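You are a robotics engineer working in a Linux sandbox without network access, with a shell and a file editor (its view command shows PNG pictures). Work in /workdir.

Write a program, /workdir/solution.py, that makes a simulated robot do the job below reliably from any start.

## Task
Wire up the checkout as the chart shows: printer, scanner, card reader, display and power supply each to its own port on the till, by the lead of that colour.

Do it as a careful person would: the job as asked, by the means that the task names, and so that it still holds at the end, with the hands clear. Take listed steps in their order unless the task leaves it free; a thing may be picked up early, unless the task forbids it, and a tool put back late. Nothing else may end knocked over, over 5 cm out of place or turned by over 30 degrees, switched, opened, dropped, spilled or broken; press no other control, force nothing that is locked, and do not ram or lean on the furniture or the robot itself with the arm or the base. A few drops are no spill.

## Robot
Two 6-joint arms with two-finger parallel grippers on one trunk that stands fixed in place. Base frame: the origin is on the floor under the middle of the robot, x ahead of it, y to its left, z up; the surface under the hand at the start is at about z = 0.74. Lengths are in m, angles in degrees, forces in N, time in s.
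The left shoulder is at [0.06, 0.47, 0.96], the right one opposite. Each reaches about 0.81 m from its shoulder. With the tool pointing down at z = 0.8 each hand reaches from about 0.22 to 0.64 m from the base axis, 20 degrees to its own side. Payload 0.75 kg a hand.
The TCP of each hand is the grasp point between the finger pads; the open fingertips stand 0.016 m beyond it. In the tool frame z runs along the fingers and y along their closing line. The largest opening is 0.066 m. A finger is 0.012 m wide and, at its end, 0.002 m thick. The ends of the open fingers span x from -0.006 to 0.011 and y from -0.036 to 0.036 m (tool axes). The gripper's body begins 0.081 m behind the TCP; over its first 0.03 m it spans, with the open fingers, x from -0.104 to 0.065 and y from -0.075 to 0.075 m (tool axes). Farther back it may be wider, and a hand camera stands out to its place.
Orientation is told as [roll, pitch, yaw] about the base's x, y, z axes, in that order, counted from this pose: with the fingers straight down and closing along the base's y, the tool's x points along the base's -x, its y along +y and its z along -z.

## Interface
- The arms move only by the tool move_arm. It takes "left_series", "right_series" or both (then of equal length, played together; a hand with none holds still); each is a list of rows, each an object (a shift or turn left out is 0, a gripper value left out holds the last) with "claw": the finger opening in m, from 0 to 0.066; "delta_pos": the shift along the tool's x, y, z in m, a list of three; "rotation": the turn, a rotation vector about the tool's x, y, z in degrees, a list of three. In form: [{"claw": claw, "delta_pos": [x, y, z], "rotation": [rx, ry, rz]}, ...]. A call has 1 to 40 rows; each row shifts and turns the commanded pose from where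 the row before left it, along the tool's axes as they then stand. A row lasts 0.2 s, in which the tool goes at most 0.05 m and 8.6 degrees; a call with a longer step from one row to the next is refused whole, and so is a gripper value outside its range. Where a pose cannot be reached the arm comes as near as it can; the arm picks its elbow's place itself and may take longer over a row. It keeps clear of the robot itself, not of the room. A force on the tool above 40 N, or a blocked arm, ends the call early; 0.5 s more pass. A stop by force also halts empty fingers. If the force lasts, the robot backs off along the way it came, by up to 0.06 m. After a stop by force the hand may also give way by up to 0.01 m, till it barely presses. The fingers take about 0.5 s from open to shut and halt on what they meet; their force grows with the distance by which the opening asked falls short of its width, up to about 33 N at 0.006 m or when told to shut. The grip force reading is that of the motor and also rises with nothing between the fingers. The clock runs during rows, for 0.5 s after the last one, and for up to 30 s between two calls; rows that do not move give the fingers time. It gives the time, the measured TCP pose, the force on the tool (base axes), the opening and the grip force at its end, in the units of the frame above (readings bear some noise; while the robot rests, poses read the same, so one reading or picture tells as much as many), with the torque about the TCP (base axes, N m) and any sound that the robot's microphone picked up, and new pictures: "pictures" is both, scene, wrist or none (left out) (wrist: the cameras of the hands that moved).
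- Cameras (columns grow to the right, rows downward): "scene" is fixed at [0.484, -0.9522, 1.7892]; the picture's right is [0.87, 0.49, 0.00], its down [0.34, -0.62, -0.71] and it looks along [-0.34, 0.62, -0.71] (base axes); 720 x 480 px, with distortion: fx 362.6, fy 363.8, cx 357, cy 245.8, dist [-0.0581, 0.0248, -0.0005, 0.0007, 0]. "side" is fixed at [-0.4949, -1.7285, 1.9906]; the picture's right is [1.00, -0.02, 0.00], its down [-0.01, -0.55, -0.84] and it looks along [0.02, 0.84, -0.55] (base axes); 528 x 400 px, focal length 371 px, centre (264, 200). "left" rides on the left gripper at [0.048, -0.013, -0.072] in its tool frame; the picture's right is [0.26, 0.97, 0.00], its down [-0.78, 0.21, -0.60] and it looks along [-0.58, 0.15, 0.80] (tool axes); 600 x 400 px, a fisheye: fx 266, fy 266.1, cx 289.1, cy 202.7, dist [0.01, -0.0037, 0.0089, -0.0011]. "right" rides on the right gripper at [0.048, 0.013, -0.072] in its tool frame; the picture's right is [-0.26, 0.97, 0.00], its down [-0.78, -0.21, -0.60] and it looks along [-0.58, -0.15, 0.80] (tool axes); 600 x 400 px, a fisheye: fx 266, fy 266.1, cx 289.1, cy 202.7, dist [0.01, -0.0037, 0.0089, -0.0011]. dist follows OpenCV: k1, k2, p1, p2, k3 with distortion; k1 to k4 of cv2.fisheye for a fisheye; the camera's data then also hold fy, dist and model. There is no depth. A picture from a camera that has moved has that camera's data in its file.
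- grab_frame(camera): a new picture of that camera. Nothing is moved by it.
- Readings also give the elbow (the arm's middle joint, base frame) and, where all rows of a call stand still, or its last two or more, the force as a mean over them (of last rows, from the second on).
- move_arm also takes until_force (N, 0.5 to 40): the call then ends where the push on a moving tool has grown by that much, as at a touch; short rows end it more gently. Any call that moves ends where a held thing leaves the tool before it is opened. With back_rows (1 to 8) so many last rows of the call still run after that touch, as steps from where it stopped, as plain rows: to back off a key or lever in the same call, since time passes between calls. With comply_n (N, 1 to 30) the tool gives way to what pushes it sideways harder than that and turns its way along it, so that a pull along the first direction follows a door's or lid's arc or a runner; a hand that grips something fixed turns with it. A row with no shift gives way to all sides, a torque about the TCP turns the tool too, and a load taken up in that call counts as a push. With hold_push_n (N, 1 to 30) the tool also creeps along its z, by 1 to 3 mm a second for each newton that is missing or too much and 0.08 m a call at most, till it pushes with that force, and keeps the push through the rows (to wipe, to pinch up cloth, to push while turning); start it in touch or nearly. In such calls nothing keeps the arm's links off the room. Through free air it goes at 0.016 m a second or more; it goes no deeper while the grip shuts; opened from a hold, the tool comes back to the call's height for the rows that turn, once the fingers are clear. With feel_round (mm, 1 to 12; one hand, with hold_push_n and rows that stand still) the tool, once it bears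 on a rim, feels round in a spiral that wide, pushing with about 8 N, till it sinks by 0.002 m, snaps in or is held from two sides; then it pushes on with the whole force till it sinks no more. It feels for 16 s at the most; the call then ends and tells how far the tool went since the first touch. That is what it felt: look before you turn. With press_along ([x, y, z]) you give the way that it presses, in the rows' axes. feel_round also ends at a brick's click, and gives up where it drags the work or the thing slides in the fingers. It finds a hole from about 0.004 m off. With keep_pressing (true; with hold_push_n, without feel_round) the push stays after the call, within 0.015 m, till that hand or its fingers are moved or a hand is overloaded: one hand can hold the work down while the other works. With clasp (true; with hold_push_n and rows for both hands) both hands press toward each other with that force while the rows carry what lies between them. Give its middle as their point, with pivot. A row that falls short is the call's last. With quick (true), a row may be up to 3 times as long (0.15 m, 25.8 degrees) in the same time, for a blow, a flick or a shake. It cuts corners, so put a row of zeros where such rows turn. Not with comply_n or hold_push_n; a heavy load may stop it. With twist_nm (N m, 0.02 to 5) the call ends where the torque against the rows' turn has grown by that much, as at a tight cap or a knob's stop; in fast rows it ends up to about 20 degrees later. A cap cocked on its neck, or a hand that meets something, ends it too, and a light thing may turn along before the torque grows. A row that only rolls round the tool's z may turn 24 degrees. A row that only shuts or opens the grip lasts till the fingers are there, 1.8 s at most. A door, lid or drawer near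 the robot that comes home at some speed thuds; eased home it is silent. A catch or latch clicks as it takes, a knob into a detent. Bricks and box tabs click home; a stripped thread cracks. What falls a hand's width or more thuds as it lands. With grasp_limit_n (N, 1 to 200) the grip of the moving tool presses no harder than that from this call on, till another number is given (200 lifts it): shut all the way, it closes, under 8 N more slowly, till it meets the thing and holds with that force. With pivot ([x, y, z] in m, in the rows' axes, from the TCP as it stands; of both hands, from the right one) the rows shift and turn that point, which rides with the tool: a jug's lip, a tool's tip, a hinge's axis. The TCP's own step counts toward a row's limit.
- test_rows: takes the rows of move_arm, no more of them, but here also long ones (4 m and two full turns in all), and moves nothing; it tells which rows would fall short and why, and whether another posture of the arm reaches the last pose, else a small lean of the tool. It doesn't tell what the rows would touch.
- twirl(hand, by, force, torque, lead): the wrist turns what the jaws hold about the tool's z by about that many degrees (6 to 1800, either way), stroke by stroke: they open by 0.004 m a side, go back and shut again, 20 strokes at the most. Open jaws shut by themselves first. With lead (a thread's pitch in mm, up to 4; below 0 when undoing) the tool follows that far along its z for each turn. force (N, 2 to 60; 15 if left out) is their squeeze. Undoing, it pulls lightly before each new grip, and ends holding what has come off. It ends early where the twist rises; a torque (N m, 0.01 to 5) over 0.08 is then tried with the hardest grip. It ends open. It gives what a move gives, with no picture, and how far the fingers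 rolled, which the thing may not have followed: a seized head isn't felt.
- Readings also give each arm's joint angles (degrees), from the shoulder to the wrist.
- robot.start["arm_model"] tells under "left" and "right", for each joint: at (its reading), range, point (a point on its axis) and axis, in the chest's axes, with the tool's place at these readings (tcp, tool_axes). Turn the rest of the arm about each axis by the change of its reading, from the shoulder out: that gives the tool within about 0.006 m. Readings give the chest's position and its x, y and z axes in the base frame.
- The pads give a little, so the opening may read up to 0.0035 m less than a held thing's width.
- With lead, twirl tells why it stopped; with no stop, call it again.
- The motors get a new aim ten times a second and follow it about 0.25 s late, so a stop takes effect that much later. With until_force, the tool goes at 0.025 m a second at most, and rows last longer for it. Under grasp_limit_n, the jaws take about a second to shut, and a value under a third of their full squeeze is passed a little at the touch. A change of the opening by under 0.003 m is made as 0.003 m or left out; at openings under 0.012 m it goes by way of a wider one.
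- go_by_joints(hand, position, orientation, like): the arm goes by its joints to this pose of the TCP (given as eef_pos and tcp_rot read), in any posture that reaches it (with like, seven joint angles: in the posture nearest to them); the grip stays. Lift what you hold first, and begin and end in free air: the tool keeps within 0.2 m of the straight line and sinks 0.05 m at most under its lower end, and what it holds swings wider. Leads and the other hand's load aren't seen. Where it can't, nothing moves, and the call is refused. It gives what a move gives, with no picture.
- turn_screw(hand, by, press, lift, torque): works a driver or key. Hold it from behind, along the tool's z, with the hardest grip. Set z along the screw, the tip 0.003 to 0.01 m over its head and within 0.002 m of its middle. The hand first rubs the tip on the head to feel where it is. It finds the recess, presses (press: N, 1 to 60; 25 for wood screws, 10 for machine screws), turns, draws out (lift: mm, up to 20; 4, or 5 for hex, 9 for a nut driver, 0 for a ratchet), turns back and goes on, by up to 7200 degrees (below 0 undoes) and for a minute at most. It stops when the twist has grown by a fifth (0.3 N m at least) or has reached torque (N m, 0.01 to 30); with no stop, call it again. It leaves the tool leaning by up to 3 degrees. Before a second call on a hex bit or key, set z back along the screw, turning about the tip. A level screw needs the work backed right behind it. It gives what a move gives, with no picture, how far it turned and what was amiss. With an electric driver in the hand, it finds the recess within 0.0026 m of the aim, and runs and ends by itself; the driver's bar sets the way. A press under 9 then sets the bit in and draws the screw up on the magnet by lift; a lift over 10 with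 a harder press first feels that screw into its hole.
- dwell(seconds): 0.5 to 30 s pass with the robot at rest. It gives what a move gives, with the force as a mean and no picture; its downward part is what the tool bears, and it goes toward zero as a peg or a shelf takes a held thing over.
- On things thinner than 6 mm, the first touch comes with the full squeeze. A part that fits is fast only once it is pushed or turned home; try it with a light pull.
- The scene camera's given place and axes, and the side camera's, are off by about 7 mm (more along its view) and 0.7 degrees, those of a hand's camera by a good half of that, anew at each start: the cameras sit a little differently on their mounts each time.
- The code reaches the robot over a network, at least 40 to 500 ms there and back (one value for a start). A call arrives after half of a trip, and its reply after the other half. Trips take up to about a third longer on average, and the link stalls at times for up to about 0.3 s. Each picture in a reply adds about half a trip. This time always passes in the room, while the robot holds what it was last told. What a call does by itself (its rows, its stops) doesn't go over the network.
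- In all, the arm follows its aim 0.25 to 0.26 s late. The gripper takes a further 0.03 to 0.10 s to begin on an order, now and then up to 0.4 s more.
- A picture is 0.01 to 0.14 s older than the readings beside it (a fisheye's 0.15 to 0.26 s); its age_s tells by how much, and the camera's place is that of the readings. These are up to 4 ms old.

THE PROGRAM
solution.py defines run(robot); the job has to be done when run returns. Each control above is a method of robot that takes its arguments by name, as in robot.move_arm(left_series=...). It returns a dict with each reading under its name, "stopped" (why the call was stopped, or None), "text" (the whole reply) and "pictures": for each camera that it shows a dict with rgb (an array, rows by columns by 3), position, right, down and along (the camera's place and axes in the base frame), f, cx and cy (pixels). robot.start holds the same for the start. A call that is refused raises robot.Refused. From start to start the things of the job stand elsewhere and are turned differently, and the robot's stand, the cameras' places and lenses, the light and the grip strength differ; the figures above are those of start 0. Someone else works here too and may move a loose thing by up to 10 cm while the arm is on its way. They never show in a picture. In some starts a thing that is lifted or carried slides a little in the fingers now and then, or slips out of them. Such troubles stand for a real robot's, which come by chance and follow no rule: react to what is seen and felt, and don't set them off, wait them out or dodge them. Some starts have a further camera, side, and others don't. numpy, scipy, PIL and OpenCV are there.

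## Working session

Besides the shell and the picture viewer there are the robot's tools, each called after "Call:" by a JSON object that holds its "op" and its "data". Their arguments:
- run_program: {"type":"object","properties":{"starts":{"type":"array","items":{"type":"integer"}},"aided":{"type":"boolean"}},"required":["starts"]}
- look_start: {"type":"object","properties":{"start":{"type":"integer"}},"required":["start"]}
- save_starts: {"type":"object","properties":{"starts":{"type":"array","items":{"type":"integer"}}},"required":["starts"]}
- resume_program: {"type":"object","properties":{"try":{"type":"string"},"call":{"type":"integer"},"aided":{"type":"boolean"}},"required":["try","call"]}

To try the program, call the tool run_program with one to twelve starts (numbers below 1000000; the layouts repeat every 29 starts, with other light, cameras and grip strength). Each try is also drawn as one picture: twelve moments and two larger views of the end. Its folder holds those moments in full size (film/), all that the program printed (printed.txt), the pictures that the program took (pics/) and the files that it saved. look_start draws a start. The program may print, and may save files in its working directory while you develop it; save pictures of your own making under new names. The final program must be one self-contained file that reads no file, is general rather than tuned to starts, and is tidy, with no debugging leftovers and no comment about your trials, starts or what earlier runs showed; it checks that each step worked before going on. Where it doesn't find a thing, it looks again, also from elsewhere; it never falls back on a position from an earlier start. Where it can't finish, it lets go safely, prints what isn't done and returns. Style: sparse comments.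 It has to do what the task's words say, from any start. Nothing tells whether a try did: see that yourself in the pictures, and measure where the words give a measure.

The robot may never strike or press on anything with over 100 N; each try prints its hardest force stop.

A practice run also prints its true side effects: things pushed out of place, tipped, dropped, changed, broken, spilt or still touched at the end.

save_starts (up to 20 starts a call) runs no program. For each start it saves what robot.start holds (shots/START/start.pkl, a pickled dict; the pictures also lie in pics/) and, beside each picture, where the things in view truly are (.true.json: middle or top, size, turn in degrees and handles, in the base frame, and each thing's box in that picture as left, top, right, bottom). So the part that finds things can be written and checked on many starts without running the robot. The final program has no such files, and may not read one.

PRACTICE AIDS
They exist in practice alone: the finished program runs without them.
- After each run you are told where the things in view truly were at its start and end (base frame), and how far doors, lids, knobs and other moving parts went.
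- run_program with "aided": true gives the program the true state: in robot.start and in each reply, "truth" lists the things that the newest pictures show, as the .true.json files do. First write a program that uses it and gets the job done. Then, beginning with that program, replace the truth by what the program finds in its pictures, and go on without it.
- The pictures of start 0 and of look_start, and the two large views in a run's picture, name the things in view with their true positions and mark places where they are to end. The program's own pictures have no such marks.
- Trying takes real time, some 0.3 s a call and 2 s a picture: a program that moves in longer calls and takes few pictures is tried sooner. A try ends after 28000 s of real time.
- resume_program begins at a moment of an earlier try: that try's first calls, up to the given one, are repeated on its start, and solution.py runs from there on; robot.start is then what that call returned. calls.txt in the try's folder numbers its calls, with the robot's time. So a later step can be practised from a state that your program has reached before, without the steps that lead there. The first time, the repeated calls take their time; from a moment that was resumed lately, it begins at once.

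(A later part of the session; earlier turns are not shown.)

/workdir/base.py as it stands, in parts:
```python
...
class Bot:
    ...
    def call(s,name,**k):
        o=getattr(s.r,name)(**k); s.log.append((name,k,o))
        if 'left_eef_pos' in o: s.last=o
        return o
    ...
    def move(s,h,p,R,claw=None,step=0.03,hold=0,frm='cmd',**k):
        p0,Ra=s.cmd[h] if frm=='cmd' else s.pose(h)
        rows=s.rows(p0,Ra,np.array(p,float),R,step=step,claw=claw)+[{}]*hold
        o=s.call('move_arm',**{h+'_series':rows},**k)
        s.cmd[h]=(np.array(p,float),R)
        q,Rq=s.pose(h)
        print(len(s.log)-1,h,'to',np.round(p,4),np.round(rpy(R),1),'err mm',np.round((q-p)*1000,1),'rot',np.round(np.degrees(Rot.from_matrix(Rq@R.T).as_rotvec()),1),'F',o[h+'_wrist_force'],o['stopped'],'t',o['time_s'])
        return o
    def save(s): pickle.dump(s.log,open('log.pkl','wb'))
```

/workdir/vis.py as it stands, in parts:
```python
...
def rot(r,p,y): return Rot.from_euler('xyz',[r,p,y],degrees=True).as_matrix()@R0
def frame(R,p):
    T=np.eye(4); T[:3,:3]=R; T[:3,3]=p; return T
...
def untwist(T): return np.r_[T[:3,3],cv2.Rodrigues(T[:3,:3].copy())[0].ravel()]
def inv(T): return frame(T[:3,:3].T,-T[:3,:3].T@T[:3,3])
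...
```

```bash
cd /workdir; cat > kin.py <<'E'
from vis import *
def rz(a): c,s=np.cos(a),np.sin(a); return np.array([[c,-s,0],[s,c,0],[0,0,1.]])
def ry(a): c,s=np.cos(a),np.sin(a); return np.array([[c,0,s],[0,1.,0],[-s,0,c]])
def rx(a): c,s=np.cos(a),np.sin(a); return np.array([[1.,0,0],[0,c,-s],[0,s,c]])
SIDE={'left':1,'right':-1}
UPPER=np.array([0.0596,0,0.3]); FORE=0.3; HAND=0.1998
LIM=np.radians([[-175,175],[-104,70],[2,178],[-175,175],[-105,126],[-175,175]])
def chain(h,q):
    s=-SIDE[h]; p0=np.array([0.06,0.47*SIDE[h],0.96])
    R1=rz(s*q[0]); R2=R1@ry(q[1]); p2=p0+R2@UPPER; R3=R2@ry(q[2]); p4=p2+R3[:,2]*FORE
    R4=R3@rz(s*q[3]); R5=R4@ry(q[4]); R6=R5@rz(s*q[5])
    return frame(R6,p4+R6[:,2]*HAND),np.array([p0,p0,p2,p4,p4,p4]),np.array([[0,0,s],R1[:,1],R1[:,1],s*R3[:,2],R4[:,1],s*R5[:,2]])
def fk(h,q): return chain(h,q)[0]
def ik(h,T,flip=False):
    s=-SIDE[h]; w=T[:3,3]-T[:3,2]*HAND-[0.06,0.47*SIDE[h],0.96]
    a=np.linalg.norm(UPPER); b=np.arctan2(UPPER[0],UPPER[2]); d=np.linalg.norm(w)
    c=(d*d-a*a-FORE**2)/(2*a*FORE)
    if abs(c)>1: return None
    e=np.arccos(c); az=np.arctan2(w[1],w[0])
    q2=np.arctan2(np.hypot(w[0],w[1]),w[2])-np.arctan2(FORE*np.sin(e),a+FORE*np.cos(e))-b; q3=e+b
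    M=(rz(az)@ry(q2+q3)).T@T[:3,:3]; f=-1 if flip else 1
    return np.array([s*az,q2,q3,s*np.arctan2(f*M[1,2],f*M[0,2]),f*np.arccos(np.clip(M[2,2],-1,1)),s*np.arctan2(f*M[2,1],-f*M[2,0])])
def joints(o,h): return np.radians(np.delete(o[h+'_joint angles'],2))
def tcp(o,h): return frame(rot(*o[h+'_tcp_rot']),o[h+'_eef_pos'])
E
python3 - <<'E'
from kin import *
np.set_printoptions(precision=2,suppress=True,linewidth=200)
L=pickle.load(open('runs/003_start0/log.pkl','rb'))
for n,k,o in L[:32:4]:
    for h in SIDE:
        q=joints(o,h); T=tcp(o,h); print(h,np.degrees(q),np.degrees(ik(h,T)-q),untwist(inv(T)@fk(h,q))*[1000,1000,1000,57,57,57])
for p,r in [((0.36,0.15,0.93),(0,-55,0)),((0.36,0.3,0.93),(0,-55,0)),((0.36,0.3,0.9),(0,-45,0)),((0.33,0.3,0.87),(0,-25,90)),((0.33,0.1,0.87),(0,-25,90)),((0.33,0.1,0.87),(0,-25,-90)),((0.33,0.4,0.76),(0,-25,125)),((0.42,0.1,0.76),(0,-25,115))]:
    print(p,r,np.degrees(ik('left',frame(rot(*r),p))))
E
cat base.py > solution.py; cat >> solution.py <<'E'
def run(robot):
    b=Bot(robot)
    try:
        for h,s in (('left',1),('right',-1)):
            b.move(h,[0.33,s*0.3,0.96],rot(0,10,0),hold=2,pictures='wrist')
        for h,s in (('left',1),('right',-1)):
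            def go(x,y,z,p,yaw,c=None): b.move(h,[x,s*y,z],rot(0,p,s*yaw),hold=2,step=0.045,claw=c,pictures='wrist')
            go(0.33,0.3,0.96,10,0,0.02); b.call('move_arm',**{h+'_series':[{'claw':0.02}]*3},pictures='wrist')
            go(0.37,0.38,0.92,-45,0,0.066)
            go(0.37,0.22,0.92,-45,0)
            go(0.37,0.06,0.92,-45,0)
            go(0.36,0.03,0.83,-25,0)
            go(0.36,0.2,0.83,-25,0)
            go(0.36,0.36,0.83,-25,0)
            go(0.35,0.38,0.88,-25,80)
            go(0.35,0.2,0.88,-25,80)
            go(0.35,0.2,0.93,0,0)
            go(0.35,0.15,0.88,-25,-80)
            go(0.35,0.32,0.88,-25,-80)
            go(0.33,0.35,0.96,0,0)
    finally:
        b.save()
E
```

```text
left [40.8  8.1 82.8 -0.1 89.9 40.6] [ 0.05  0.08 -0.02  0.04 -0.01  0.05] [-0.15  0.51 -0.41  0.   -0.06 -0.  ]
right [61.5 22.1 62.6  0.  96.4 61.1] [-0.03 -0.05  0.05  0.   -0.07  0.07] [ 0.19  0.07  0.12  0.06  0.03 -0.1 ]
left [ 19.2  21.2 130.7 -93.3   9.4 110.2] [ 0.05  0.03 -0.   -0.7  -0.    0.74] [ 0.14  0.47 -0.09 -0.06  0.08  0.01]
right [ 47.2  -3.1 124.5 -19.4  46.9  59.1] [ 0.11  0.03 -0.01 -0.15 -0.05  0.19] [-0.01 -0.48  0.    0.01  0.11  0.02]
left [ 45.1  22.7 122.4 -59.   24.3  97.6] [ 0.06 -0.    0.02 -0.3   0.03  0.36] [ 0.13  0.21  0.11 -0.01  0.11  0.04]
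right [ 47.2  -3.1 124.6 -19.4  46.8  59.1] [ 0.02 -0.06 -0.   -0.14  0.01  0.1 ] [ 0.37  0.07  0.36 -0.01  0.12 -0.  ]
left [ 61.4  43.5  79.5 -36.8  47.9  84.3] [ 0.02  0.02  0.03 -0.03 -0.01  0.03] [-0.3  -0.03 -0.15  0.02  0.   -0.03]
right [ 47.2  -3.2 124.6 -19.4  46.8  59.1] [-0.05 -0.07  0.1  -0.05 -0.09 -0.03] [ 0.06  0.43 -0.06  0.02  0.05  0.02]
left [ 40.9  -8.9 131.2 -19.1  43.5  53.1] [ 0.09  0.02  0.05 -0.14 -0.    0.15] [-0.35 -0.02 -0.2   0.07  0.02 -0.05]
right [ 47.2  -3.3 124.7 -19.5  46.8  59.1] [-0.02 -0.03 -0.01  0.07 -0.01 -0.04] [ 0.1  -0.09  0.19  0.06 -0.01 -0.05]
left [ 40.8  -9.1 131.4 -18.7  43.8  52.6] [-0.04 -0.12  0.15 -0.11 -0.14  0.12] [-0.03 -0.49  0.05 -0.03  0.12  0.07]
right [ 42.3  19.1 126.8 -62.   22.   98.7] [ 0.04 -0.01  0.07 -0.26 -0.04  0.35] [-0.24 -0.1   0.06  0.04  0.05 -0.06]
left [ 40.7  -9.2 131.5 -18.7  43.8  52.6] [ 0.05 -0.04  0.04 -0.07  0.02  0.08] [-0.23 -0.07  0.1   0.03  0.02 -0.02]
right [ 48.2  35.2 100.7 -45.5  31.4  85.4] [ 0.01  0.04 -0.04 -0.05  0.08  0.11] [ 0.03  0.08 -0.14 -0.08  0.02 -0.05]
left [ 40.7  -9.3 131.5 -18.7  43.9  52.6] [ 0.04  0.03  0.03 -0.08 -0.01  0.16] [-0.19 -0.05 -0.21  0.05  0.01  0.05]
right [ 60.2  42.1  83.9 -37.4  45.1  84.8] [ 0.   -0.04  0.07 -0.    0.02  0.08] [-0.2   0.36  0.06 -0.05 -0.02 -0.06]
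(0.36, 0.15, 0.93) (0, -55, 0) [ 66.92  12.06 118.81 -73.47  51.82 117.75]
(0.36, 0.3, 0.93) (0, -55, 0) [ 51.27  -8.44 145.86 -89.04  39.73 124.32]
(0.36, 0.3, 0.9) (0, -45, 0) [ 46.97  -5.27 143.26 -77.5   31.97 112.49]
(0.33, 0.3, 0.87) (0, -25, 90) [ 43.3   14.74 113.06 -18.99  70.94 142.53]
(0.33, 0.1, 0.87) (0, -25, 90) [ 59.28  41.57  66.66 -12.49  93.54 150.92]
(0.33, 0.1, 0.87) (0, -25, -90) [ 46.6   18.08 107.75  27.61  38.79 -62.78]
(0.33, 0.4, 0.76) (0, -25, 125) [ 23.61  27.73 121.12 -15.81  53.91 160.52]
(0.42, 0.1, 0.76) (0, -25, 115) [ 48.45  70.82  30.95  -7.07 102.22 163.43]
```

Call:
{"op": "run_program", "data": {"starts": [29,30,31,32,33,34,35,36,37,38,39,40], "aided": true}}

```text
start 29: the program ran to its end; ended at 74 s after 30 calls; force stops 0; side effects: none; picture: runs/005_start29/film.png
truly, at the start (base frame, m): grey lead middle [0.409, -0.145, 0.742]; grey plug middle [0.411, -0.242, 0.745], turned -151.0 degrees; grey plug middle [0.447, -0.222, 0.745], turned -151.0 degrees; red lead middle [0.45, 0.267, 0.742]; red plug middle [0.388, 0.386, 0.745], turned 25.0 degrees; red plug middle [0.424, 0.402, 0.745], turned 25.0 degrees; blue lead middle [0.303, -0.246, 0.743]; blue plug middle [0.3, -0.107, 0.746], turned -7.0 degrees; blue plug middle [0.34, -0.112, 0.746], turned -7.0 degrees; yellow lead middle [0.331, 0.292, 0.742]; yellow plug middle [0.304, 0.159, 0.745], turned 177.0 degrees; yellow plug middle [0.344, 0.156, 0.745], turned 177.0 degrees; black lead middle [0.407, -0.036, 0.743]; black plug middle [0.384, 0.045, 0.746], turned 28.0 degrees; black plug middle [0.419, 0.063, 0.746], turned 28.0 degrees
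truly, at the end (base frame, m): grey lead middle [0.409, -0.145, 0.742]; grey plug middle [0.411, -0.242, 0.745], turned -151.0 degrees; grey plug middle [0.447, -0.222, 0.745], turned -151.0 degrees; red lead middle [0.45, 0.267, 0.742]; red plug middle [0.388, 0.386, 0.745], turned 25.0 degrees; red plug middle [0.424, 0.402, 0.745], turned 25.0 degrees; blue lead middle [0.303, -0.246, 0.743]; blue plug middle [0.3, -0.107, 0.746], turned -7.0 degrees; blue plug middle [0.34, -0.112, 0.746], turned -7.0 degrees; yellow lead middle [0.331, 0.292, 0.742]; yellow plug middle [0.304, 0.159, 0.745], turned 177.0 degrees; yellow plug middle [0.344, 0.156, 0.745], turned 177.0 degrees; black lead middle [0.407, -0.036, 0.743]; black plug middle [0.384, 0.045, 0.746], turned 28.0 degrees; black plug middle [0.419, 0.063, 0.746], turned 28.0 degrees
mm [-1.9  0.7 -3. ] rot [0.4 0.2 0.5] F [2.6, -4.0, -1.2] None t 18.8
10 left to [0.36 0.36 0.83] [  0. -25.   0.] err mm [ 0.3 -3.2 -3.2] rot [-0.3  0.2  0.3] F [3.1, -1.2, -1.3] None t 20.8
11 left to [0.35 0.38 0.88] [  0. -25.  80.] err mm [-2.  -2.  -0.5] rot [-0.6  0.  -0.3] F [-2.3, 2.3, -0.4] None t 24.5
12 left to [0.35 0.2  0.88] [  0. -25.  80.] err mm [ 1.8  4.2 -2.6] rot [-0.3  0.1 -0.1] F [-2.3, 4.9, -0.6] None t 26.5
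13 left to [0.35 0.2  0.93] [0. 0. 0.] err mm [-1.5  0.8 -6.6] rot [0.6 0.9 0.1] F [0.9, -1.0, -1.9] None t 30.1
14 left to [0.35 0.15 0.88] [  0. -25. -80.] err mm [-0.2 -2.6  5.3] rot [-0.4 -0.2 -0. ] F [0.8, -1.4, 1.7] None t 33.7
15 left to [0.35 0.32 0.88] [  0. -25. -80.] err mm [ 0.3 -2.2  0.4] rot [-0.3  0.3  0.2] F [4.0, -1.2, -2.0] None t 35.8
16 left to [0.33 0.35 0.96] [0. 0. 0.] err mm [-2.   0.4 -0.1] rot [-0.7  0.2 -0.2] F [-3.1, 1.0, -0.9] None t 39.4
17 right to [ 0.33 -0.3   0.96] [ 0. 10.  0.] err mm [0.3 3.6 0.3] rot [0.3 0.1 0. ] F [2.5, 1.1, 0.9] None t 41.0
19 right to [ 0.37 -0.38  0.92] [  0. -45.   0.] err mm [1.6 4.5 1.7] rot [ 0.7 -0.1 -0.2] F [1.8, 1.6, -0.3] None t 45.2
20 right to [ 0.37 -0.22  0.92] [  0. -45.   0.] err mm [ 0.  -1.7  3.6] rot [ 0.1  0.1 -0.1] F [-1.0, -3.7, 0.0] None t 47.3
21 right to [ 0.37 -0.06  0.92] [  0. -45.   0.] err mm [ 1.6 -3.2  1.6] rot [ 0.2 -0.1 -0.1] F [-2.1, -5.0, 0.3] None t 49.3
22 right to [ 0.36 -0.03  0.83] [  0. -25.   0.] err mm [-0.6 -0.4  0.9] rot [-0.2 -0.3  0.1] F [-1.9, -5.6, 1.2] None t 51.1
23 right to [ 0.36 -0.2   0.83] [  0. -25.   0.] err mm [ 2.2  0.9 -3. ] rot [-0.4  0.2 -0.2] F [3.1, 3.3, -1.9] None t 53.1
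24 right to [ 0.36 -0.36  0.83] [  0. -25.   0.] err mm [-0.2 -0.8 -0.3] rot [0.1 0.1 0. ] F [3.2, 0.9, -2.0] None t 55.2
25 right to [ 0.35 -0.38  0.88] [  0. -25. -80.] err mm [-2.2  0.1  0.3] rot [0.7 0.  0.4] F [-3.5, -1.8, -0.3] None t 58.8
26 right to [ 0.35 -0.2   0.88] [  0. -25. -80.] err mm [-2.  -1.5  1.5] rot [ 0.3 -0.1  0.3] F [-3.8, -3.9, 0.0] None t 60.8
27 right to [ 0.35 -0.2   0.93] [0. 0. 0.] err mm [-2.6 -0.4 -7. ] rot [-0.7  0.3 -0.2] F [1.8, 0.5, -2.3] None t 64.4
28 right to [ 0.35 -0.15  0.88] [  0. -25.  80.] err mm [0.5 2.7 6.6] rot [ 0.6 -0.3  0.2] F [1.3, 0.2, 1.4] None t 68.0
29 right to [ 0.35 -0.32  0.88] [  0. -25.  80.] err mm [0.4 3.5 0.8] rot [0.5 0.3 0.2] F [3.2, 1.7, -2.5] None t 70.1
30 right to [ 0.33 -0.35  0.96] [0. 0. 0.] err mm [-2.4 -0.1 -1.4] rot [ 0.4  0.1 -0. ] F [-2.3, -1.1, -2.0] None t 73.7

start 30: the program ran to its end; ended at 68 s after 30 calls; force stops 0; side effects: none; picture: runs/005_start30/film.png
truly, at the start (base frame, m): grey lead middle [0.351, -0.172, 0.744]; grey plug middle [0.314, -0.301, 0.745], turned 178.0 degrees; grey plug middle [0.359, -0.31, 0.745], turned 174.0 degrees; red lead middle [0.336, 0.279, 0.743]; red plug middle [0.388, 0.405, 0.745], turned -26.0 degrees; red plug middle [0.422, 0.385, 0.745], turned -28.0 degrees; blue lead middle [0.392, -0.192, 0.743]; blue plug middle [0.287, -0.098, 0.746], turned 32.0 degrees; blue plug middle [0.324, -0.075, 0.747], turned 41.0 degrees; yellow lead middle [0.354, 0.203, 0.743]; yellow plug middle [0.304, 0.08, 0.745], turned 162.0 degrees; yellow plug middle [0.338, 0.065, 0.745], turned 166.0 degrees; black lead middle [0.453, -0.035, 0.742]; black plug middle [0.398, 0.087, 0.746], turned 21.0 degrees; black plug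 middle [0.435, 0.102, 0.746], turned 21.0 degrees
truly, at the end (base frame, m): grey lead middle [0.351, -0.172, 0.744]; grey plug middle [0.314, -0.301, 0.745], turned 178.0 degrees; grey plug middle [0.359, -0.31, 0.745], turned 174.0 degrees; red lead middle [0.336, 0.279, 0.743]; red plug middle [0.388, 0.405, 0.745], turned -26.0 degrees; red plug middle [0.422, 0.385, 0.745], turned -28.0 degrees; blue lead middle [0.392, -0.192, 0.743]; blue plug middle [0.287, -0.098, 0.746], turned 32.0 degrees; blue plug middle [0.324, -0.075, 0.747], turned 41.0 degrees; yellow lead middle [0.354, 0.203, 0.743]; yellow plug middle [0.304, 0.08, 0.745], turned 162.0 degrees; yellow plug middle [0.338, 0.065, 0.745], turned 166.0 degrees; black lead middle [0.453, -0.035, 0.742]; black plug middle [0.398, 0.087, 0.746], turned 21.0 degrees; black plug middle [0.435, 0.102, 0.746], turned 21.0 degrees
.8 -3.8] rot [0.2 0.5 0.4] F [2.1, -3.6, -1.4] None t 17.4
10 left to [0.36 0.36 0.83] [  0. -25.   0.] err mm [ 0.3 -5.3 -6.6] rot [-0.4  0.5  0.2] F [3.0, -1.8, -2.7] None t 19.2
11 left to [0.35 0.38 0.88] [  0. -25.  80.] err mm [-2.6 -2.8  0.1] rot [-0.5  0.2 -0.5] F [-3.4, 2.6, 0.6] None t 22.7
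12 left to [0.35 0.2  0.88] [  0. -25.  80.] err mm [-5.2  0.5  0.8] rot [-0.2  0.  -0.3] F [-3.4, 3.2, 0.6] None t 24.5
13 left to [0.35 0.2  0.93] [0. 0. 0.] err mm [-3.3  1.6 -8.7] rot [0.7 1.1 0.2] F [0.2, 0.2, -2.8] None t 27.9
14 left to [0.35 0.15 0.88] [  0. -25. -80.] err mm [-0.3 -2.   5.2] rot [-0.5 -0.3  0.2] F [0.9, -0.4, 1.8] None t 31.3
15 left to [0.35 0.32 0.88] [  0. -25. -80.] err mm [-1.4 -3.8 -1.5] rot [-0.4  0.5 -0.2] F [4.0, -1.3, -1.4] None t 33.1
16 left to [0.33 0.35 0.96] [0. 0. 0.] err mm [-2.   0.3 -2.3] rot [-0.5  0.2  0. ] F [-1.3, 1.6, -1.3] None t 36.6
17 right to [ 0.33 -0.3   0.96] [ 0. 10.  0.] err mm [ 0.7  0.1 -0.3] rot [ 0.3  0.3 -0.2] F [1.1, 0.1, -0.3] None t 38.2
19 right to [ 0.37 -0.38  0.92] [  0. -45.   0.] err mm [0.3 0.7 1.7] rot [ 0.7 -0.2 -0.1] F [0.9, 1.9, 0.6] None t 42.1
20 right to [ 0.37 -0.22  0.92] [  0. -45.   0.] err mm [-0.6 -1.1  0.3] rot [0.2 0.  0.2] F [-1.0, -3.1, -0.6] None t 43.9
21 right to [ 0.37 -0.06  0.92] [  0. -45.   0.] err mm [ 3.3  1.9 -1.7] rot [ 0.2 -0.1  0.1] F [-1.6, -4.7, -0.1] None t 45.8
22 right to [ 0.36 -0.03  0.83] [  0. -25.   0.] err mm [1.2 1.7 0.9] rot [-0.  -0.1 -0.3] F [-2.1, -4.0, 0.6] None t 47.4
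23 right to [ 0.36 -0.2   0.83] [  0. -25.   0.] err mm [ 0.3  0.8 -4.4] rot [-0.2  0.4 -0.7] F [3.4, 4.2, -1.6] None t 49.2
24 right to [ 0.36 -0.36  0.83] [  0. -25.   0.] err mm [ 0.4  6.5 -3.8] rot [ 0.5  0.4 -0.5] F [3.0, 0.7, -1.9] None t 51.0
25 right to [ 0.35 -0.38  0.88] [  0. -25. -80.] err mm [-1.   1.5 -0.4] rot [ 0.6 -0.1  0.1] F [-2.9, -1.9, -0.3] None t 54.5
26 right to [ 0.35 -0.2   0.88] [  0. -25. -80.] err mm [-2.3 -1.1  0. ] rot [ 0.2 -0.2  0.2] F [-3.1, -3.5, -0.5] None t 56.3
27 right to [ 0.35 -0.2   0.93] [0. 0. 0.] err mm [-1.1  0.2 -7.4] rot [-0.4  0.6 -0.2] F [1.3, -0.1, -2.7] None t 59.7
28 right to [ 0.35 -0.15  0.88] [  0. -25.  80.] err mm [0.  2.7 3.4] rot [ 0.2 -0.3  0.2] F [-0.2, 0.1, 1.5] None t 63.1
29 right to [ 0.35 -0.32  0.88] [  0. -25.  80.] err mm [ 1.6  4.4 -1. ] rot [0.4 0.4 0. ] F [3.4, 0.3, -1.8] None t 64.9
30 right to [ 0.33 -0.35  0.96] [0. 0. 0.] err mm [-2.1 -0.9 -1.6] rot [ 0.5  0.2 -0. ] F [-1.1, -0.8, -1.9] None t 68.4

start 31: the program ran to its end; ended at 67 s after 30 calls; force stops 0; side effects: none; picture: runs/005_start31/film.png
truly, at the start (base frame, m): grey lead middle [0.399, -0.179, 0.742]; grey plug middle [0.392, -0.318, 0.745], turned -161.0 degrees; grey plug middle [0.43, -0.305, 0.745], turned -161.0 degrees; red lead middle [0.313, 0.304, 0.742]; red plug middle [0.317, 0.44, 0.745], turned -10.0 degrees; red plug middle [0.357, 0.433, 0.745], turned -10.0 degrees; blue lead middle [0.335, -0.217, 0.743]; blue plug middle [0.299, -0.084, 0.746], turned 7.0 degrees; blue plug middle [0.338, -0.079, 0.746], turned 7.0 degrees; yellow lead middle [0.355, 0.222, 0.742]; yellow plug middle [0.272, 0.113, 0.745], turned 151.0 degrees; yellow plug middle [0.307, 0.094, 0.745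], turned 151.0 degrees; black lead middle [0.432, -0.048, 0.744]; black plug middle [0.419, 0.078, 0.746], turned 13.0 degrees; black plug middle [0.458, 0.087, 0.746], turned 13.0 degrees
truly, at the end (base frame, m): grey lead middle [0.399, -0.179, 0.742]; grey plug middle [0.392, -0.318, 0.745], turned -161.0 degrees; grey plug middle [0.43, -0.305, 0.745], turned -161.0 degrees; red lead middle [0.313, 0.304, 0.742]; red plug middle [0.317, 0.44, 0.745], turned -10.0 degrees; red plug middle [0.357, 0.433, 0.745], turned -10.0 degrees; blue lead middle [0.335, -0.217, 0.743]; blue plug middle [0.299, -0.084, 0.746], turned 7.0 degrees; blue plug middle [0.338, -0.079, 0.746], turned 7.0 degrees; yellow lead middle [0.355, 0.222, 0.742]; yellow plug middle [0.272, 0.113, 0.745], turned 151.0 degrees; yellow plug middle [0.307, 0.094, 0.745], turned 151.0 degrees; black lead middle [0.432, -0.048, 0.744]; black plug middle [0.419, 0.078, 0.746], turned 13.0 degrees; black plug middle [0.458, 0.087, 0.746], turned 13.0 degrees
.1] rot [0.4 0.4 0.1] F [2.2, -2.9, -1.7] None t 17.0
10 left to [0.36 0.36 0.83] [  0. -25.   0.] err mm [-0.2 -1.5 -1.4] rot [-0.3  0.3 -0.2] F [3.0, -1.7, -2.2] None t 18.8
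11 left to [0.35 0.38 0.88] [  0. -25.  80.] err mm [-1.5 -1.   0.4] rot [-0.5 -0.1 -0.5] F [-3.1, 1.3, 0.2] None t 22.2
12 left to [0.35 0.2  0.88] [  0. -25.  80.] err mm [-0.6 -0.2  0.4] rot [-0.2 -0.1 -0.3] F [-2.6, 3.5, 0.2] None t 24.1
13 left to [0.35 0.2  0.93] [0. 0. 0.] err mm [-2.3  0.6 -7.9] rot [ 0.7  1.  -0.1] F [-0.7, -0.2, -2.5] None t 27.4
14 left to [0.35 0.15 0.88] [  0. -25. -80.] err mm [ 0.  -2.8  5.2] rot [-0.3 -0.5 -0.2] F [0.7, -0.6, 1.6] None t 30.9
15 left to [0.35 0.32 0.88] [  0. -25. -80.] err mm [ 2.1 -2.6 -1.4] rot [-0.1  0.2  0.1] F [3.4, -0.8, -2.2] None t 32.7
16 left to [0.33 0.35 0.96] [0. 0. 0.] err mm [-2.5  0.9 -1.4] rot [-0.6  0.4  0. ] F [-2.2, 0.5, -1.2] None t 36.1
17 right to [ 0.33 -0.3   0.96] [ 0. 10.  0.] err mm [-0.4  0.8 -0.8] rot [ 0.3  0.1 -0.2] F [0.4, 0.7, -0.9] None t 37.5
19 right to [ 0.37 -0.38  0.92] [  0. -45.   0.] err mm [1.3 2.2 1.3] rot [ 0.6 -0.   0.1] F [2.0, 1.5, 1.3] None t 41.3
20 right to [ 0.37 -0.22  0.92] [  0. -45.   0.] err mm [-1.3 -1.3  1.7] rot [ 0.3 -0.   0.2] F [-0.8, -2.1, -0.4] None t 43.1
21 right to [ 0.37 -0.06  0.92] [  0. -45.   0.] err mm [ 0.  -0.7  1.9] rot [ 0.2 -0.1  0. ] F [-1.9, -3.4, 0.5] None t 44.9
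22 right to [ 0.36 -0.03  0.83] [  0. -25.   0.] err mm [-0.3 -1.5  2.4] rot [-0.2 -0.4  0. ] F [-1.8, -4.2, 1.0] None t 46.5
23 right to [ 0.36 -0.2   0.83] [  0. -25.   0.] err mm [ 1.3  0.5 -3.7] rot [-0.3  0.1 -0.2] F [2.1, 2.5, -2.0] None t 48.3
24 right to [ 0.36 -0.36  0.83] [  0. -25.   0.] err mm [ 1.1  3.2 -1.9] rot [ 0.4  0.1 -0. ] F [2.5, 1.2, -2.1] None t 50.1
25 right to [ 0.35 -0.38  0.88] [  0. -25. -80.] err mm [-0.7  0.8  0.6] rot [0.6 0.1 0.5] F [-2.2, -1.6, -0.6] None t 53.5
26 right to [ 0.35 -0.2   0.88] [  0. -25. -80.] err mm [ 0.  -0.5  1.7] rot [0.3 0.1 0.4] F [-2.4, -2.9, -0.1] None t 55.3
27 right to [ 0.35 -0.2   0.93] [0. 0. 0.] err mm [-1.  -1.  -6.5] rot [-0.3  0.7  0. ] F [-0.1, -0.3, -1.6] None t 58.7
28 right to [ 0.35 -0.15  0.88] [  0. -25.  80.] err mm [0.8 1.9 4.9] rot [ 0.5 -0.5 -0. ] F [-0.5, 0.0, 0.6] None t 62.1
29 right to [ 0.35 -0.32  0.88] [  0. -25.  80.] err mm [ 2.6  2.9 -0.7] rot [ 0.5  0.3 -0.1] F [3.2, 1.0, -1.6] None t 64.0
30 right to [ 0.33 -0.35  0.96] [0. 0. 0.] err mm [-1.6  0.1  0.1] rot [0.6 0.1 0.1] F [-1.6, -1.9, -1.0] None t 67.3

start 32: the program ran to its end; ended at 76 s after 30 calls; force stops 0; side effects: none; picture: runs/005_start32/film.png
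truly, at the start (base frame, m): grey lead middle [0.416, -0.115, 0.742]; grey plug middle [0.395, -0.221, 0.745], turned 164.0 degrees; grey plug middle [0.433, -0.232, 0.745], turned 164.0 degrees; red lead middle [0.419, 0.286, 0.742]; red plug middle [0.408, 0.422, 0.745], turned -4.0 degrees; red plug middle [0.448, 0.419, 0.745], turned -4.0 degrees; blue lead middle [0.357, -0.218, 0.743]; blue plug middle [0.323, -0.086, 0.746], turned 12.0 degrees; blue plug middle [0.362, -0.078, 0.747], turned 11.0 degrees; yellow lead middle [0.327, 0.349, 0.742]; yellow plug middle [0.291, 0.217, 0.745], turned 173.0 degrees; yellow plug middle [0.331, 0.213, 0.745], turned 173.0 degrees; black lead middle [0.429, -0.031, 0.744]; black plug middle [0.413, 0.093, 0.746], turned 14.0 degrees; black plug middle [0.452, 0.103, 0.746], turned 14.0 degrees
truly, at the end (base frame, m): grey lead middle [0.416, -0.115, 0.742]; grey plug middle [0.395, -0.221, 0.745], turned 164.0 degrees; grey plug middle [0.433, -0.232, 0.745], turned 164.0 degrees; red lead middle [0.419, 0.286, 0.742]; red plug middle [0.408, 0.422, 0.745], turned -4.0 degrees; red plug middle [0.448, 0.419, 0.745], turned -4.0 degrees; blue lead middle [0.357, -0.218, 0.743]; blue plug middle [0.323, -0.086, 0.746], turned 12.0 degrees; blue plug middle [0.362, -0.078, 0.747], turned 11.0 degrees; yellow lead middle [0.327, 0.349, 0.742]; yellow plug middle [0.291, 0.217, 0.745], turned 173.0 degrees; yellow plug middle [0.331, 0.213, 0.745], turned 173.0 degrees; black lead middle [0.429, -0.031, 0.744]; black plug middle [0.413, 0.093, 0.746], turned 14.0 degrees; black plug middle [0.452, 0.103, 0.746], turned 14.0 degrees
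1.7] rot [0.5 0.2 0.2] F [2.3, -3.9, -2.0] None t 19.8
10 left to [0.36 0.36 0.83] [  0. -25.   0.] err mm [-0.6 -0.9 -1.1] rot [ 0.   0.3 -0.1] F [2.7, -1.7, -1.3] None t 21.9
11 left to [0.35 0.38 0.88] [  0. -25.  80.] err mm [-1.5 -1.3  0.2] rot [-0.5 -0.1 -0.4] F [-2.7, 1.3, -0.3] None t 25.6
12 left to [0.35 0.2  0.88] [  0. -25.  80.] err mm [-3.5  0.2 -1.9] rot [-0.2 -0.2 -0.2] F [-3.0, 3.2, 0.5] None t 27.7
13 left to [0.35 0.2  0.93] [0. 0. 0.] err mm [-2.5  1.3 -7.8] rot [0.8 0.9 0.1] F [1.4, -0.6, -2.2] None t 31.4
14 left to [0.35 0.15 0.88] [  0. -25. -80.] err mm [-0.4 -2.4  5.3] rot [-0.5 -0.4 -0.3] F [0.6, -0.7, 2.4] None t 35.1
15 left to [0.35 0.32 0.88] [  0. -25. -80.] err mm [ 2.8 -2.3 -2.6] rot [-0.4  0.3  0. ] F [2.6, -0.9, -1.3] None t 37.2
16 left to [0.33 0.35 0.96] [0. 0. 0.] err mm [-2.   0.8 -0.8] rot [-0.4  0.2  0.2] F [-1.1, 0.9, -0.9] None t 40.9
17 right to [ 0.33 -0.3   0.96] [ 0. 10.  0.] err mm [-1.6  0.1 -1.6] rot [0.4 0.4 0. ] F [1.0, 1.1, -0.7] None t 42.6
19 right to [ 0.37 -0.38  0.92] [  0. -45.   0.] err mm [-0.2  1.6  0.8] rot [ 0.6 -0.  -0.2] F [1.7, 1.4, 0.1] None t 47.0
20 right to [ 0.37 -0.22  0.92] [  0. -45.   0.] err mm [-0.3 -1.3  0. ] rot [ 0.3 -0.   0.3] F [-1.8, -3.0, 1.0] None t 49.1
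21 right to [ 0.37 -0.06  0.92] [  0. -45.   0.] err mm [ 0.  -1.7  4.1] rot [ 0.3 -0.1  0.2] F [-2.3, -3.7, 0.7] None t 51.2
22 right to [ 0.36 -0.03  0.83] [  0. -25.   0.] err mm [-0.5 -1.6  4.6] rot [ 0.2 -0.1  0.2] F [-2.9, -4.9, 0.2] None t 53.0
23 right to [ 0.36 -0.2   0.83] [  0. -25.   0.] err mm [-1.5  1.4 -2.9] rot [-0.1  0.5 -0.2] F [2.0, 3.5, -2.5] None t 55.1
24 right to [ 0.36 -0.36  0.83] [  0. -25.   0.] err mm [ 0.1  3.6 -3.6] rot [0.4 0.4 0.1] F [2.4, 2.0, -1.1] None t 57.2
25 right to [ 0.35 -0.38  0.88] [  0. -25. -80.] err mm [-2.2  2.9 -1. ] rot [0.9 0.1 0.2] F [-3.3, -2.2, -1.0] None t 60.9
26 right to [ 0.35 -0.2   0.88] [  0. -25. -80.] err mm [-1.9  1.5  0.4] rot [ 0.4 -0.1  0.3] F [-2.8, -4.1, -0.5] None t 63.0
27 right to [ 0.35 -0.2   0.93] [0. 0. 0.] err mm [-2.7 -0.4 -7.3] rot [-0.3  0.7  0. ] F [-0.4, 0.9, -2.6] None t 66.7
28 right to [ 0.35 -0.15  0.88] [  0. -25.  80.] err mm [-0.1  2.7  5.1] rot [ 0.5 -0.1  0.1] F [-0.5, -0.5, 1.2] None t 70.4
29 right to [ 0.35 -0.32  0.88] [  0. -25.  80.] err mm [ 0.1  2.2 -2.4] rot [0.5 0.4 0. ] F [4.2, 1.5, -1.2] None t 72.5
30 right to [ 0.33 -0.35  0.96] [0. 0. 0.] err mm [-2.2  0.1 -2. ] rot [ 0.6  0.1 -0.2] F [-2.2, -1.7, -1.4] None t 76.2

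start 33: the program ran to its end; ended at 71 s after 30 calls; force stops 0; side effects: none; picture: runs/005_start33/film.png
truly, at the start (base frame, m): grey lead middle [0.327, -0.19, 0.742]; grey plug middle [0.377, -0.317, 0.745], turned -150.0 degrees; grey plug middle [0.411, -0.297, 0.745], turned -150.0 degrees; red lead middle [0.368, 0.299, 0.742]; red plug middle [0.296, 0.417, 0.745], turned 15.0 degrees; red plug middle [0.335, 0.427, 0.745], turned 15.0 degrees; blue lead middle [0.371, -0.139, 0.743]; blue plug middle [0.293, -0.024, 0.746], turned 26.0 degrees; blue plug middle [0.329, -0.007, 0.746], turned 26.0 degrees; yellow lead middle [0.291, 0.331, 0.742]; yellow plug middle [0.303, 0.202, 0.745], turned -179.0 degrees; yellow plug middle [0.343, 0.203, 0.745], turned -179.0 degrees; black lead middle [0.435, 0.001, 0.743]; black plug middle [0.389, 0.129, 0.746], turned 11.0 degrees; black plug middle [0.428, 0.137, 0.746], turned 11.0 degrees
truly, at the end (base frame, m): grey lead middle [0.327, -0.19, 0.742]; grey plug middle [0.377, -0.317, 0.745], turned -150.0 degrees; grey plug middle [0.411, -0.297, 0.745], turned -150.0 degrees; red lead middle [0.368, 0.299, 0.742]; red plug middle [0.296, 0.417, 0.745], turned 15.0 degrees; red plug middle [0.335, 0.427, 0.745], turned 15.0 degrees; blue lead middle [0.371, -0.139, 0.743]; blue plug middle [0.293, -0.024, 0.746], turned 26.0 degrees; blue plug middle [0.329, -0.007, 0.746], turned 26.0 degrees; yellow lead middle [0.291, 0.331, 0.742]; yellow plug middle [0.303, 0.202, 0.745], turned -179.0 degrees; yellow plug middle [0.343, 0.203, 0.745], turned -179.0 degrees; black lead middle [0.435, 0.001, 0.743]; black plug middle [0.389, 0.129, 0.746], turned 11.0 degrees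; black plug middle [0.428, 0.137, 0.746], turned 11.0 degrees
 rot [0.5 0.  0.5] F [2.8, -4.0, -1.0] None t 17.6
10 left to [0.36 0.36 0.83] [  0. -25.   0.] err mm [ 1.6 -1.3 -1.4] rot [ 0.  -0.   0.1] F [2.9, -2.0, -2.1] None t 19.5
11 left to [0.35 0.38 0.88] [  0. -25.  80.] err mm [-1.  -0.3  0.8] rot [-0.5 -0.4 -0.2] F [-2.9, 1.9, -0.9] None t 23.1
12 left to [0.35 0.2  0.88] [  0. -25.  80.] err mm [1.  2.9 1. ] rot [-0.2 -0.3 -0.4] F [-2.7, 2.9, -0.3] None t 25.0
13 left to [0.35 0.2  0.93] [0. 0. 0.] err mm [-1.5  1.1 -7.7] rot [ 0.8  0.5 -0. ] F [0.8, -0.4, -3.3] None t 28.5
14 left to [0.35 0.15 0.88] [  0. -25. -80.] err mm [ 0.8 -1.   3.5] rot [-0.  -0.4  0.1] F [-0.4, 0.0, 0.3] None t 32.0
15 left to [0.35 0.32 0.88] [  0. -25. -80.] err mm [ 2.9 -2.2 -1.4] rot [0.1 0.3 0.3] F [4.1, -0.3, -1.5] None t 33.9
16 left to [0.33 0.35 0.96] [0. 0. 0.] err mm [-1.9  1.9 -1.3] rot [-0.1  0.1  0.1] F [-1.8, 1.4, -2.2] None t 37.5
17 right to [ 0.33 -0.3   0.96] [ 0. 10.  0.] err mm [-0.4  1.  -2.1] rot [ 0.2  0.2 -0.1] F [2.2, 0.9, 0.0] None t 39.2
19 right to [ 0.37 -0.38  0.92] [  0. -45.   0.] err mm [ 0.9  2.3 -0.1] rot [ 0.4 -0.1  0. ] F [1.4, 2.4, 0.3] None t 43.3
20 right to [ 0.37 -0.22  0.92] [  0. -45.   0.] err mm [-0.9 -0.9  0.4] rot [ 0.1 -0.1  0.1] F [-0.6, -2.0, 0.3] None t 45.2
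21 right to [ 0.37 -0.06  0.92] [  0. -45.   0.] err mm [ 0.5 -0.8  2.6] rot [ 0.1 -0.2  0. ] F [-1.8, -3.8, 0.2] None t 47.1
22 right to [ 0.36 -0.03  0.83] [  0. -25.   0.] err mm [-0.6 -1.4  2.4] rot [-0.2 -0.1 -0.2] F [-1.8, -3.7, 1.4] None t 48.8
23 right to [ 0.36 -0.2   0.83] [  0. -25.   0.] err mm [-0.4  0.6 -3.6] rot [-0.3  0.4 -0.4] F [2.5, 3.5, -1.9] None t 50.8
24 right to [ 0.36 -0.36  0.83] [  0. -25.   0.] err mm [ 0.   2.5 -3.8] rot [ 0.4  0.3 -0. ] F [2.5, 1.0, -2.3] None t 52.7
25 right to [ 0.35 -0.38  0.88] [  0. -25. -80.] err mm [-1.4  1.9 -0.6] rot [ 0.7 -0.1  0.3] F [-2.3, -0.8, 0.4] None t 56.2
26 right to [ 0.35 -0.2   0.88] [  0. -25. -80.] err mm [-1.7  0.   0.3] rot [ 0.4 -0.3  0.3] F [-3.2, -3.4, -0.4] None t 58.1
27 right to [ 0.35 -0.2   0.93] [0. 0. 0.] err mm [-1.8 -1.5 -7.7] rot [-0.6  0.8  0. ] F [-0.9, -0.4, -3.2] None t 61.6
28 right to [ 0.35 -0.15  0.88] [  0. -25.  80.] err mm [-0.6  3.2  4.7] rot [ 0.7 -0.2  0.2] F [1.0, 0.5, 1.5] None t 65.2
29 right to [ 0.35 -0.32  0.88] [  0. -25.  80.] err mm [ 1.   3.8 -1.8] rot [0.6 0.4 0. ] F [4.1, 0.8, -2.2] None t 67.1
30 right to [ 0.33 -0.35  0.96] [0. 0. 0.] err mm [-1.6  0.6 -1.8] rot [ 0.7  0.1 -0. ] F [-2.6, -1.8, -0.8] None t 70.6

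start 34: the program ran to its end; ended at 77 s after 30 calls; force stops 0; side effects: none; picture: runs/005_start34/film.png
truly, at the start (base frame, m): grey lead middle [0.417, -0.197, 0.742]; grey plug middle [0.366, -0.324, 0.745], turned 167.0 degrees; grey plug middle [0.405, -0.333, 0.745], turned 167.0 degrees; red lead middle [0.416, 0.159, 0.742]; red plug middle [0.409, 0.284, 0.745], turned -36.0 degrees; red plug middle [0.441, 0.26, 0.745], turned -36.0 degrees; blue lead middle [0.279, -0.195, 0.743]; blue plug middle [0.254, -0.059, 0.746], turned 2.0 degrees; blue plug middle [0.294, -0.057, 0.746], turned 2.0 degrees; yellow lead middle [0.353, 0.275, 0.742]; yellow plug middle [0.324, 0.142, 0.745], turned 176.0 degrees; yellow plug middle [0.364, 0.139, 0.745], turned 176.0 degrees; black lead middle [0.429, -0.074, 0.744]; black plug middle [0.382, 0.05, 0.746], turned 21.0 degrees; black plug middle [0.419, 0.064, 0.746], turned 21.0 degrees
truly, at the end (base frame, m): grey lead middle [0.417, -0.197, 0.742]; grey plug middle [0.366, -0.324, 0.745], turned 167.0 degrees; grey plug middle [0.405, -0.333, 0.745], turned 167.0 degrees; red lead middle [0.416, 0.159, 0.742]; red plug middle [0.409, 0.284, 0.745], turned -36.0 degrees; red plug middle [0.441, 0.26, 0.745], turned -36.0 degrees; blue lead middle [0.279, -0.195, 0.743]; blue plug middle [0.254, -0.059, 0.746], turned 2.0 degrees; blue plug middle [0.294, -0.057, 0.746], turned 2.0 degrees; yellow lead middle [0.353, 0.275, 0.742]; yellow plug middle [0.324, 0.142, 0.745], turned 176.0 degrees; yellow plug middle [0.364, 0.139, 0.745], turned 176.0 degrees; black lead middle [0.429, -0.074, 0.744]; black plug middle [0.382, 0.05, 0.746], turned 21.0 degrees; black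 plug middle [0.419, 0.064, 0.746], turned 21.0 degrees
.9] rot [-0.   0.3  0.6] F [2.4, -3.9, -1.9] None t 19.7
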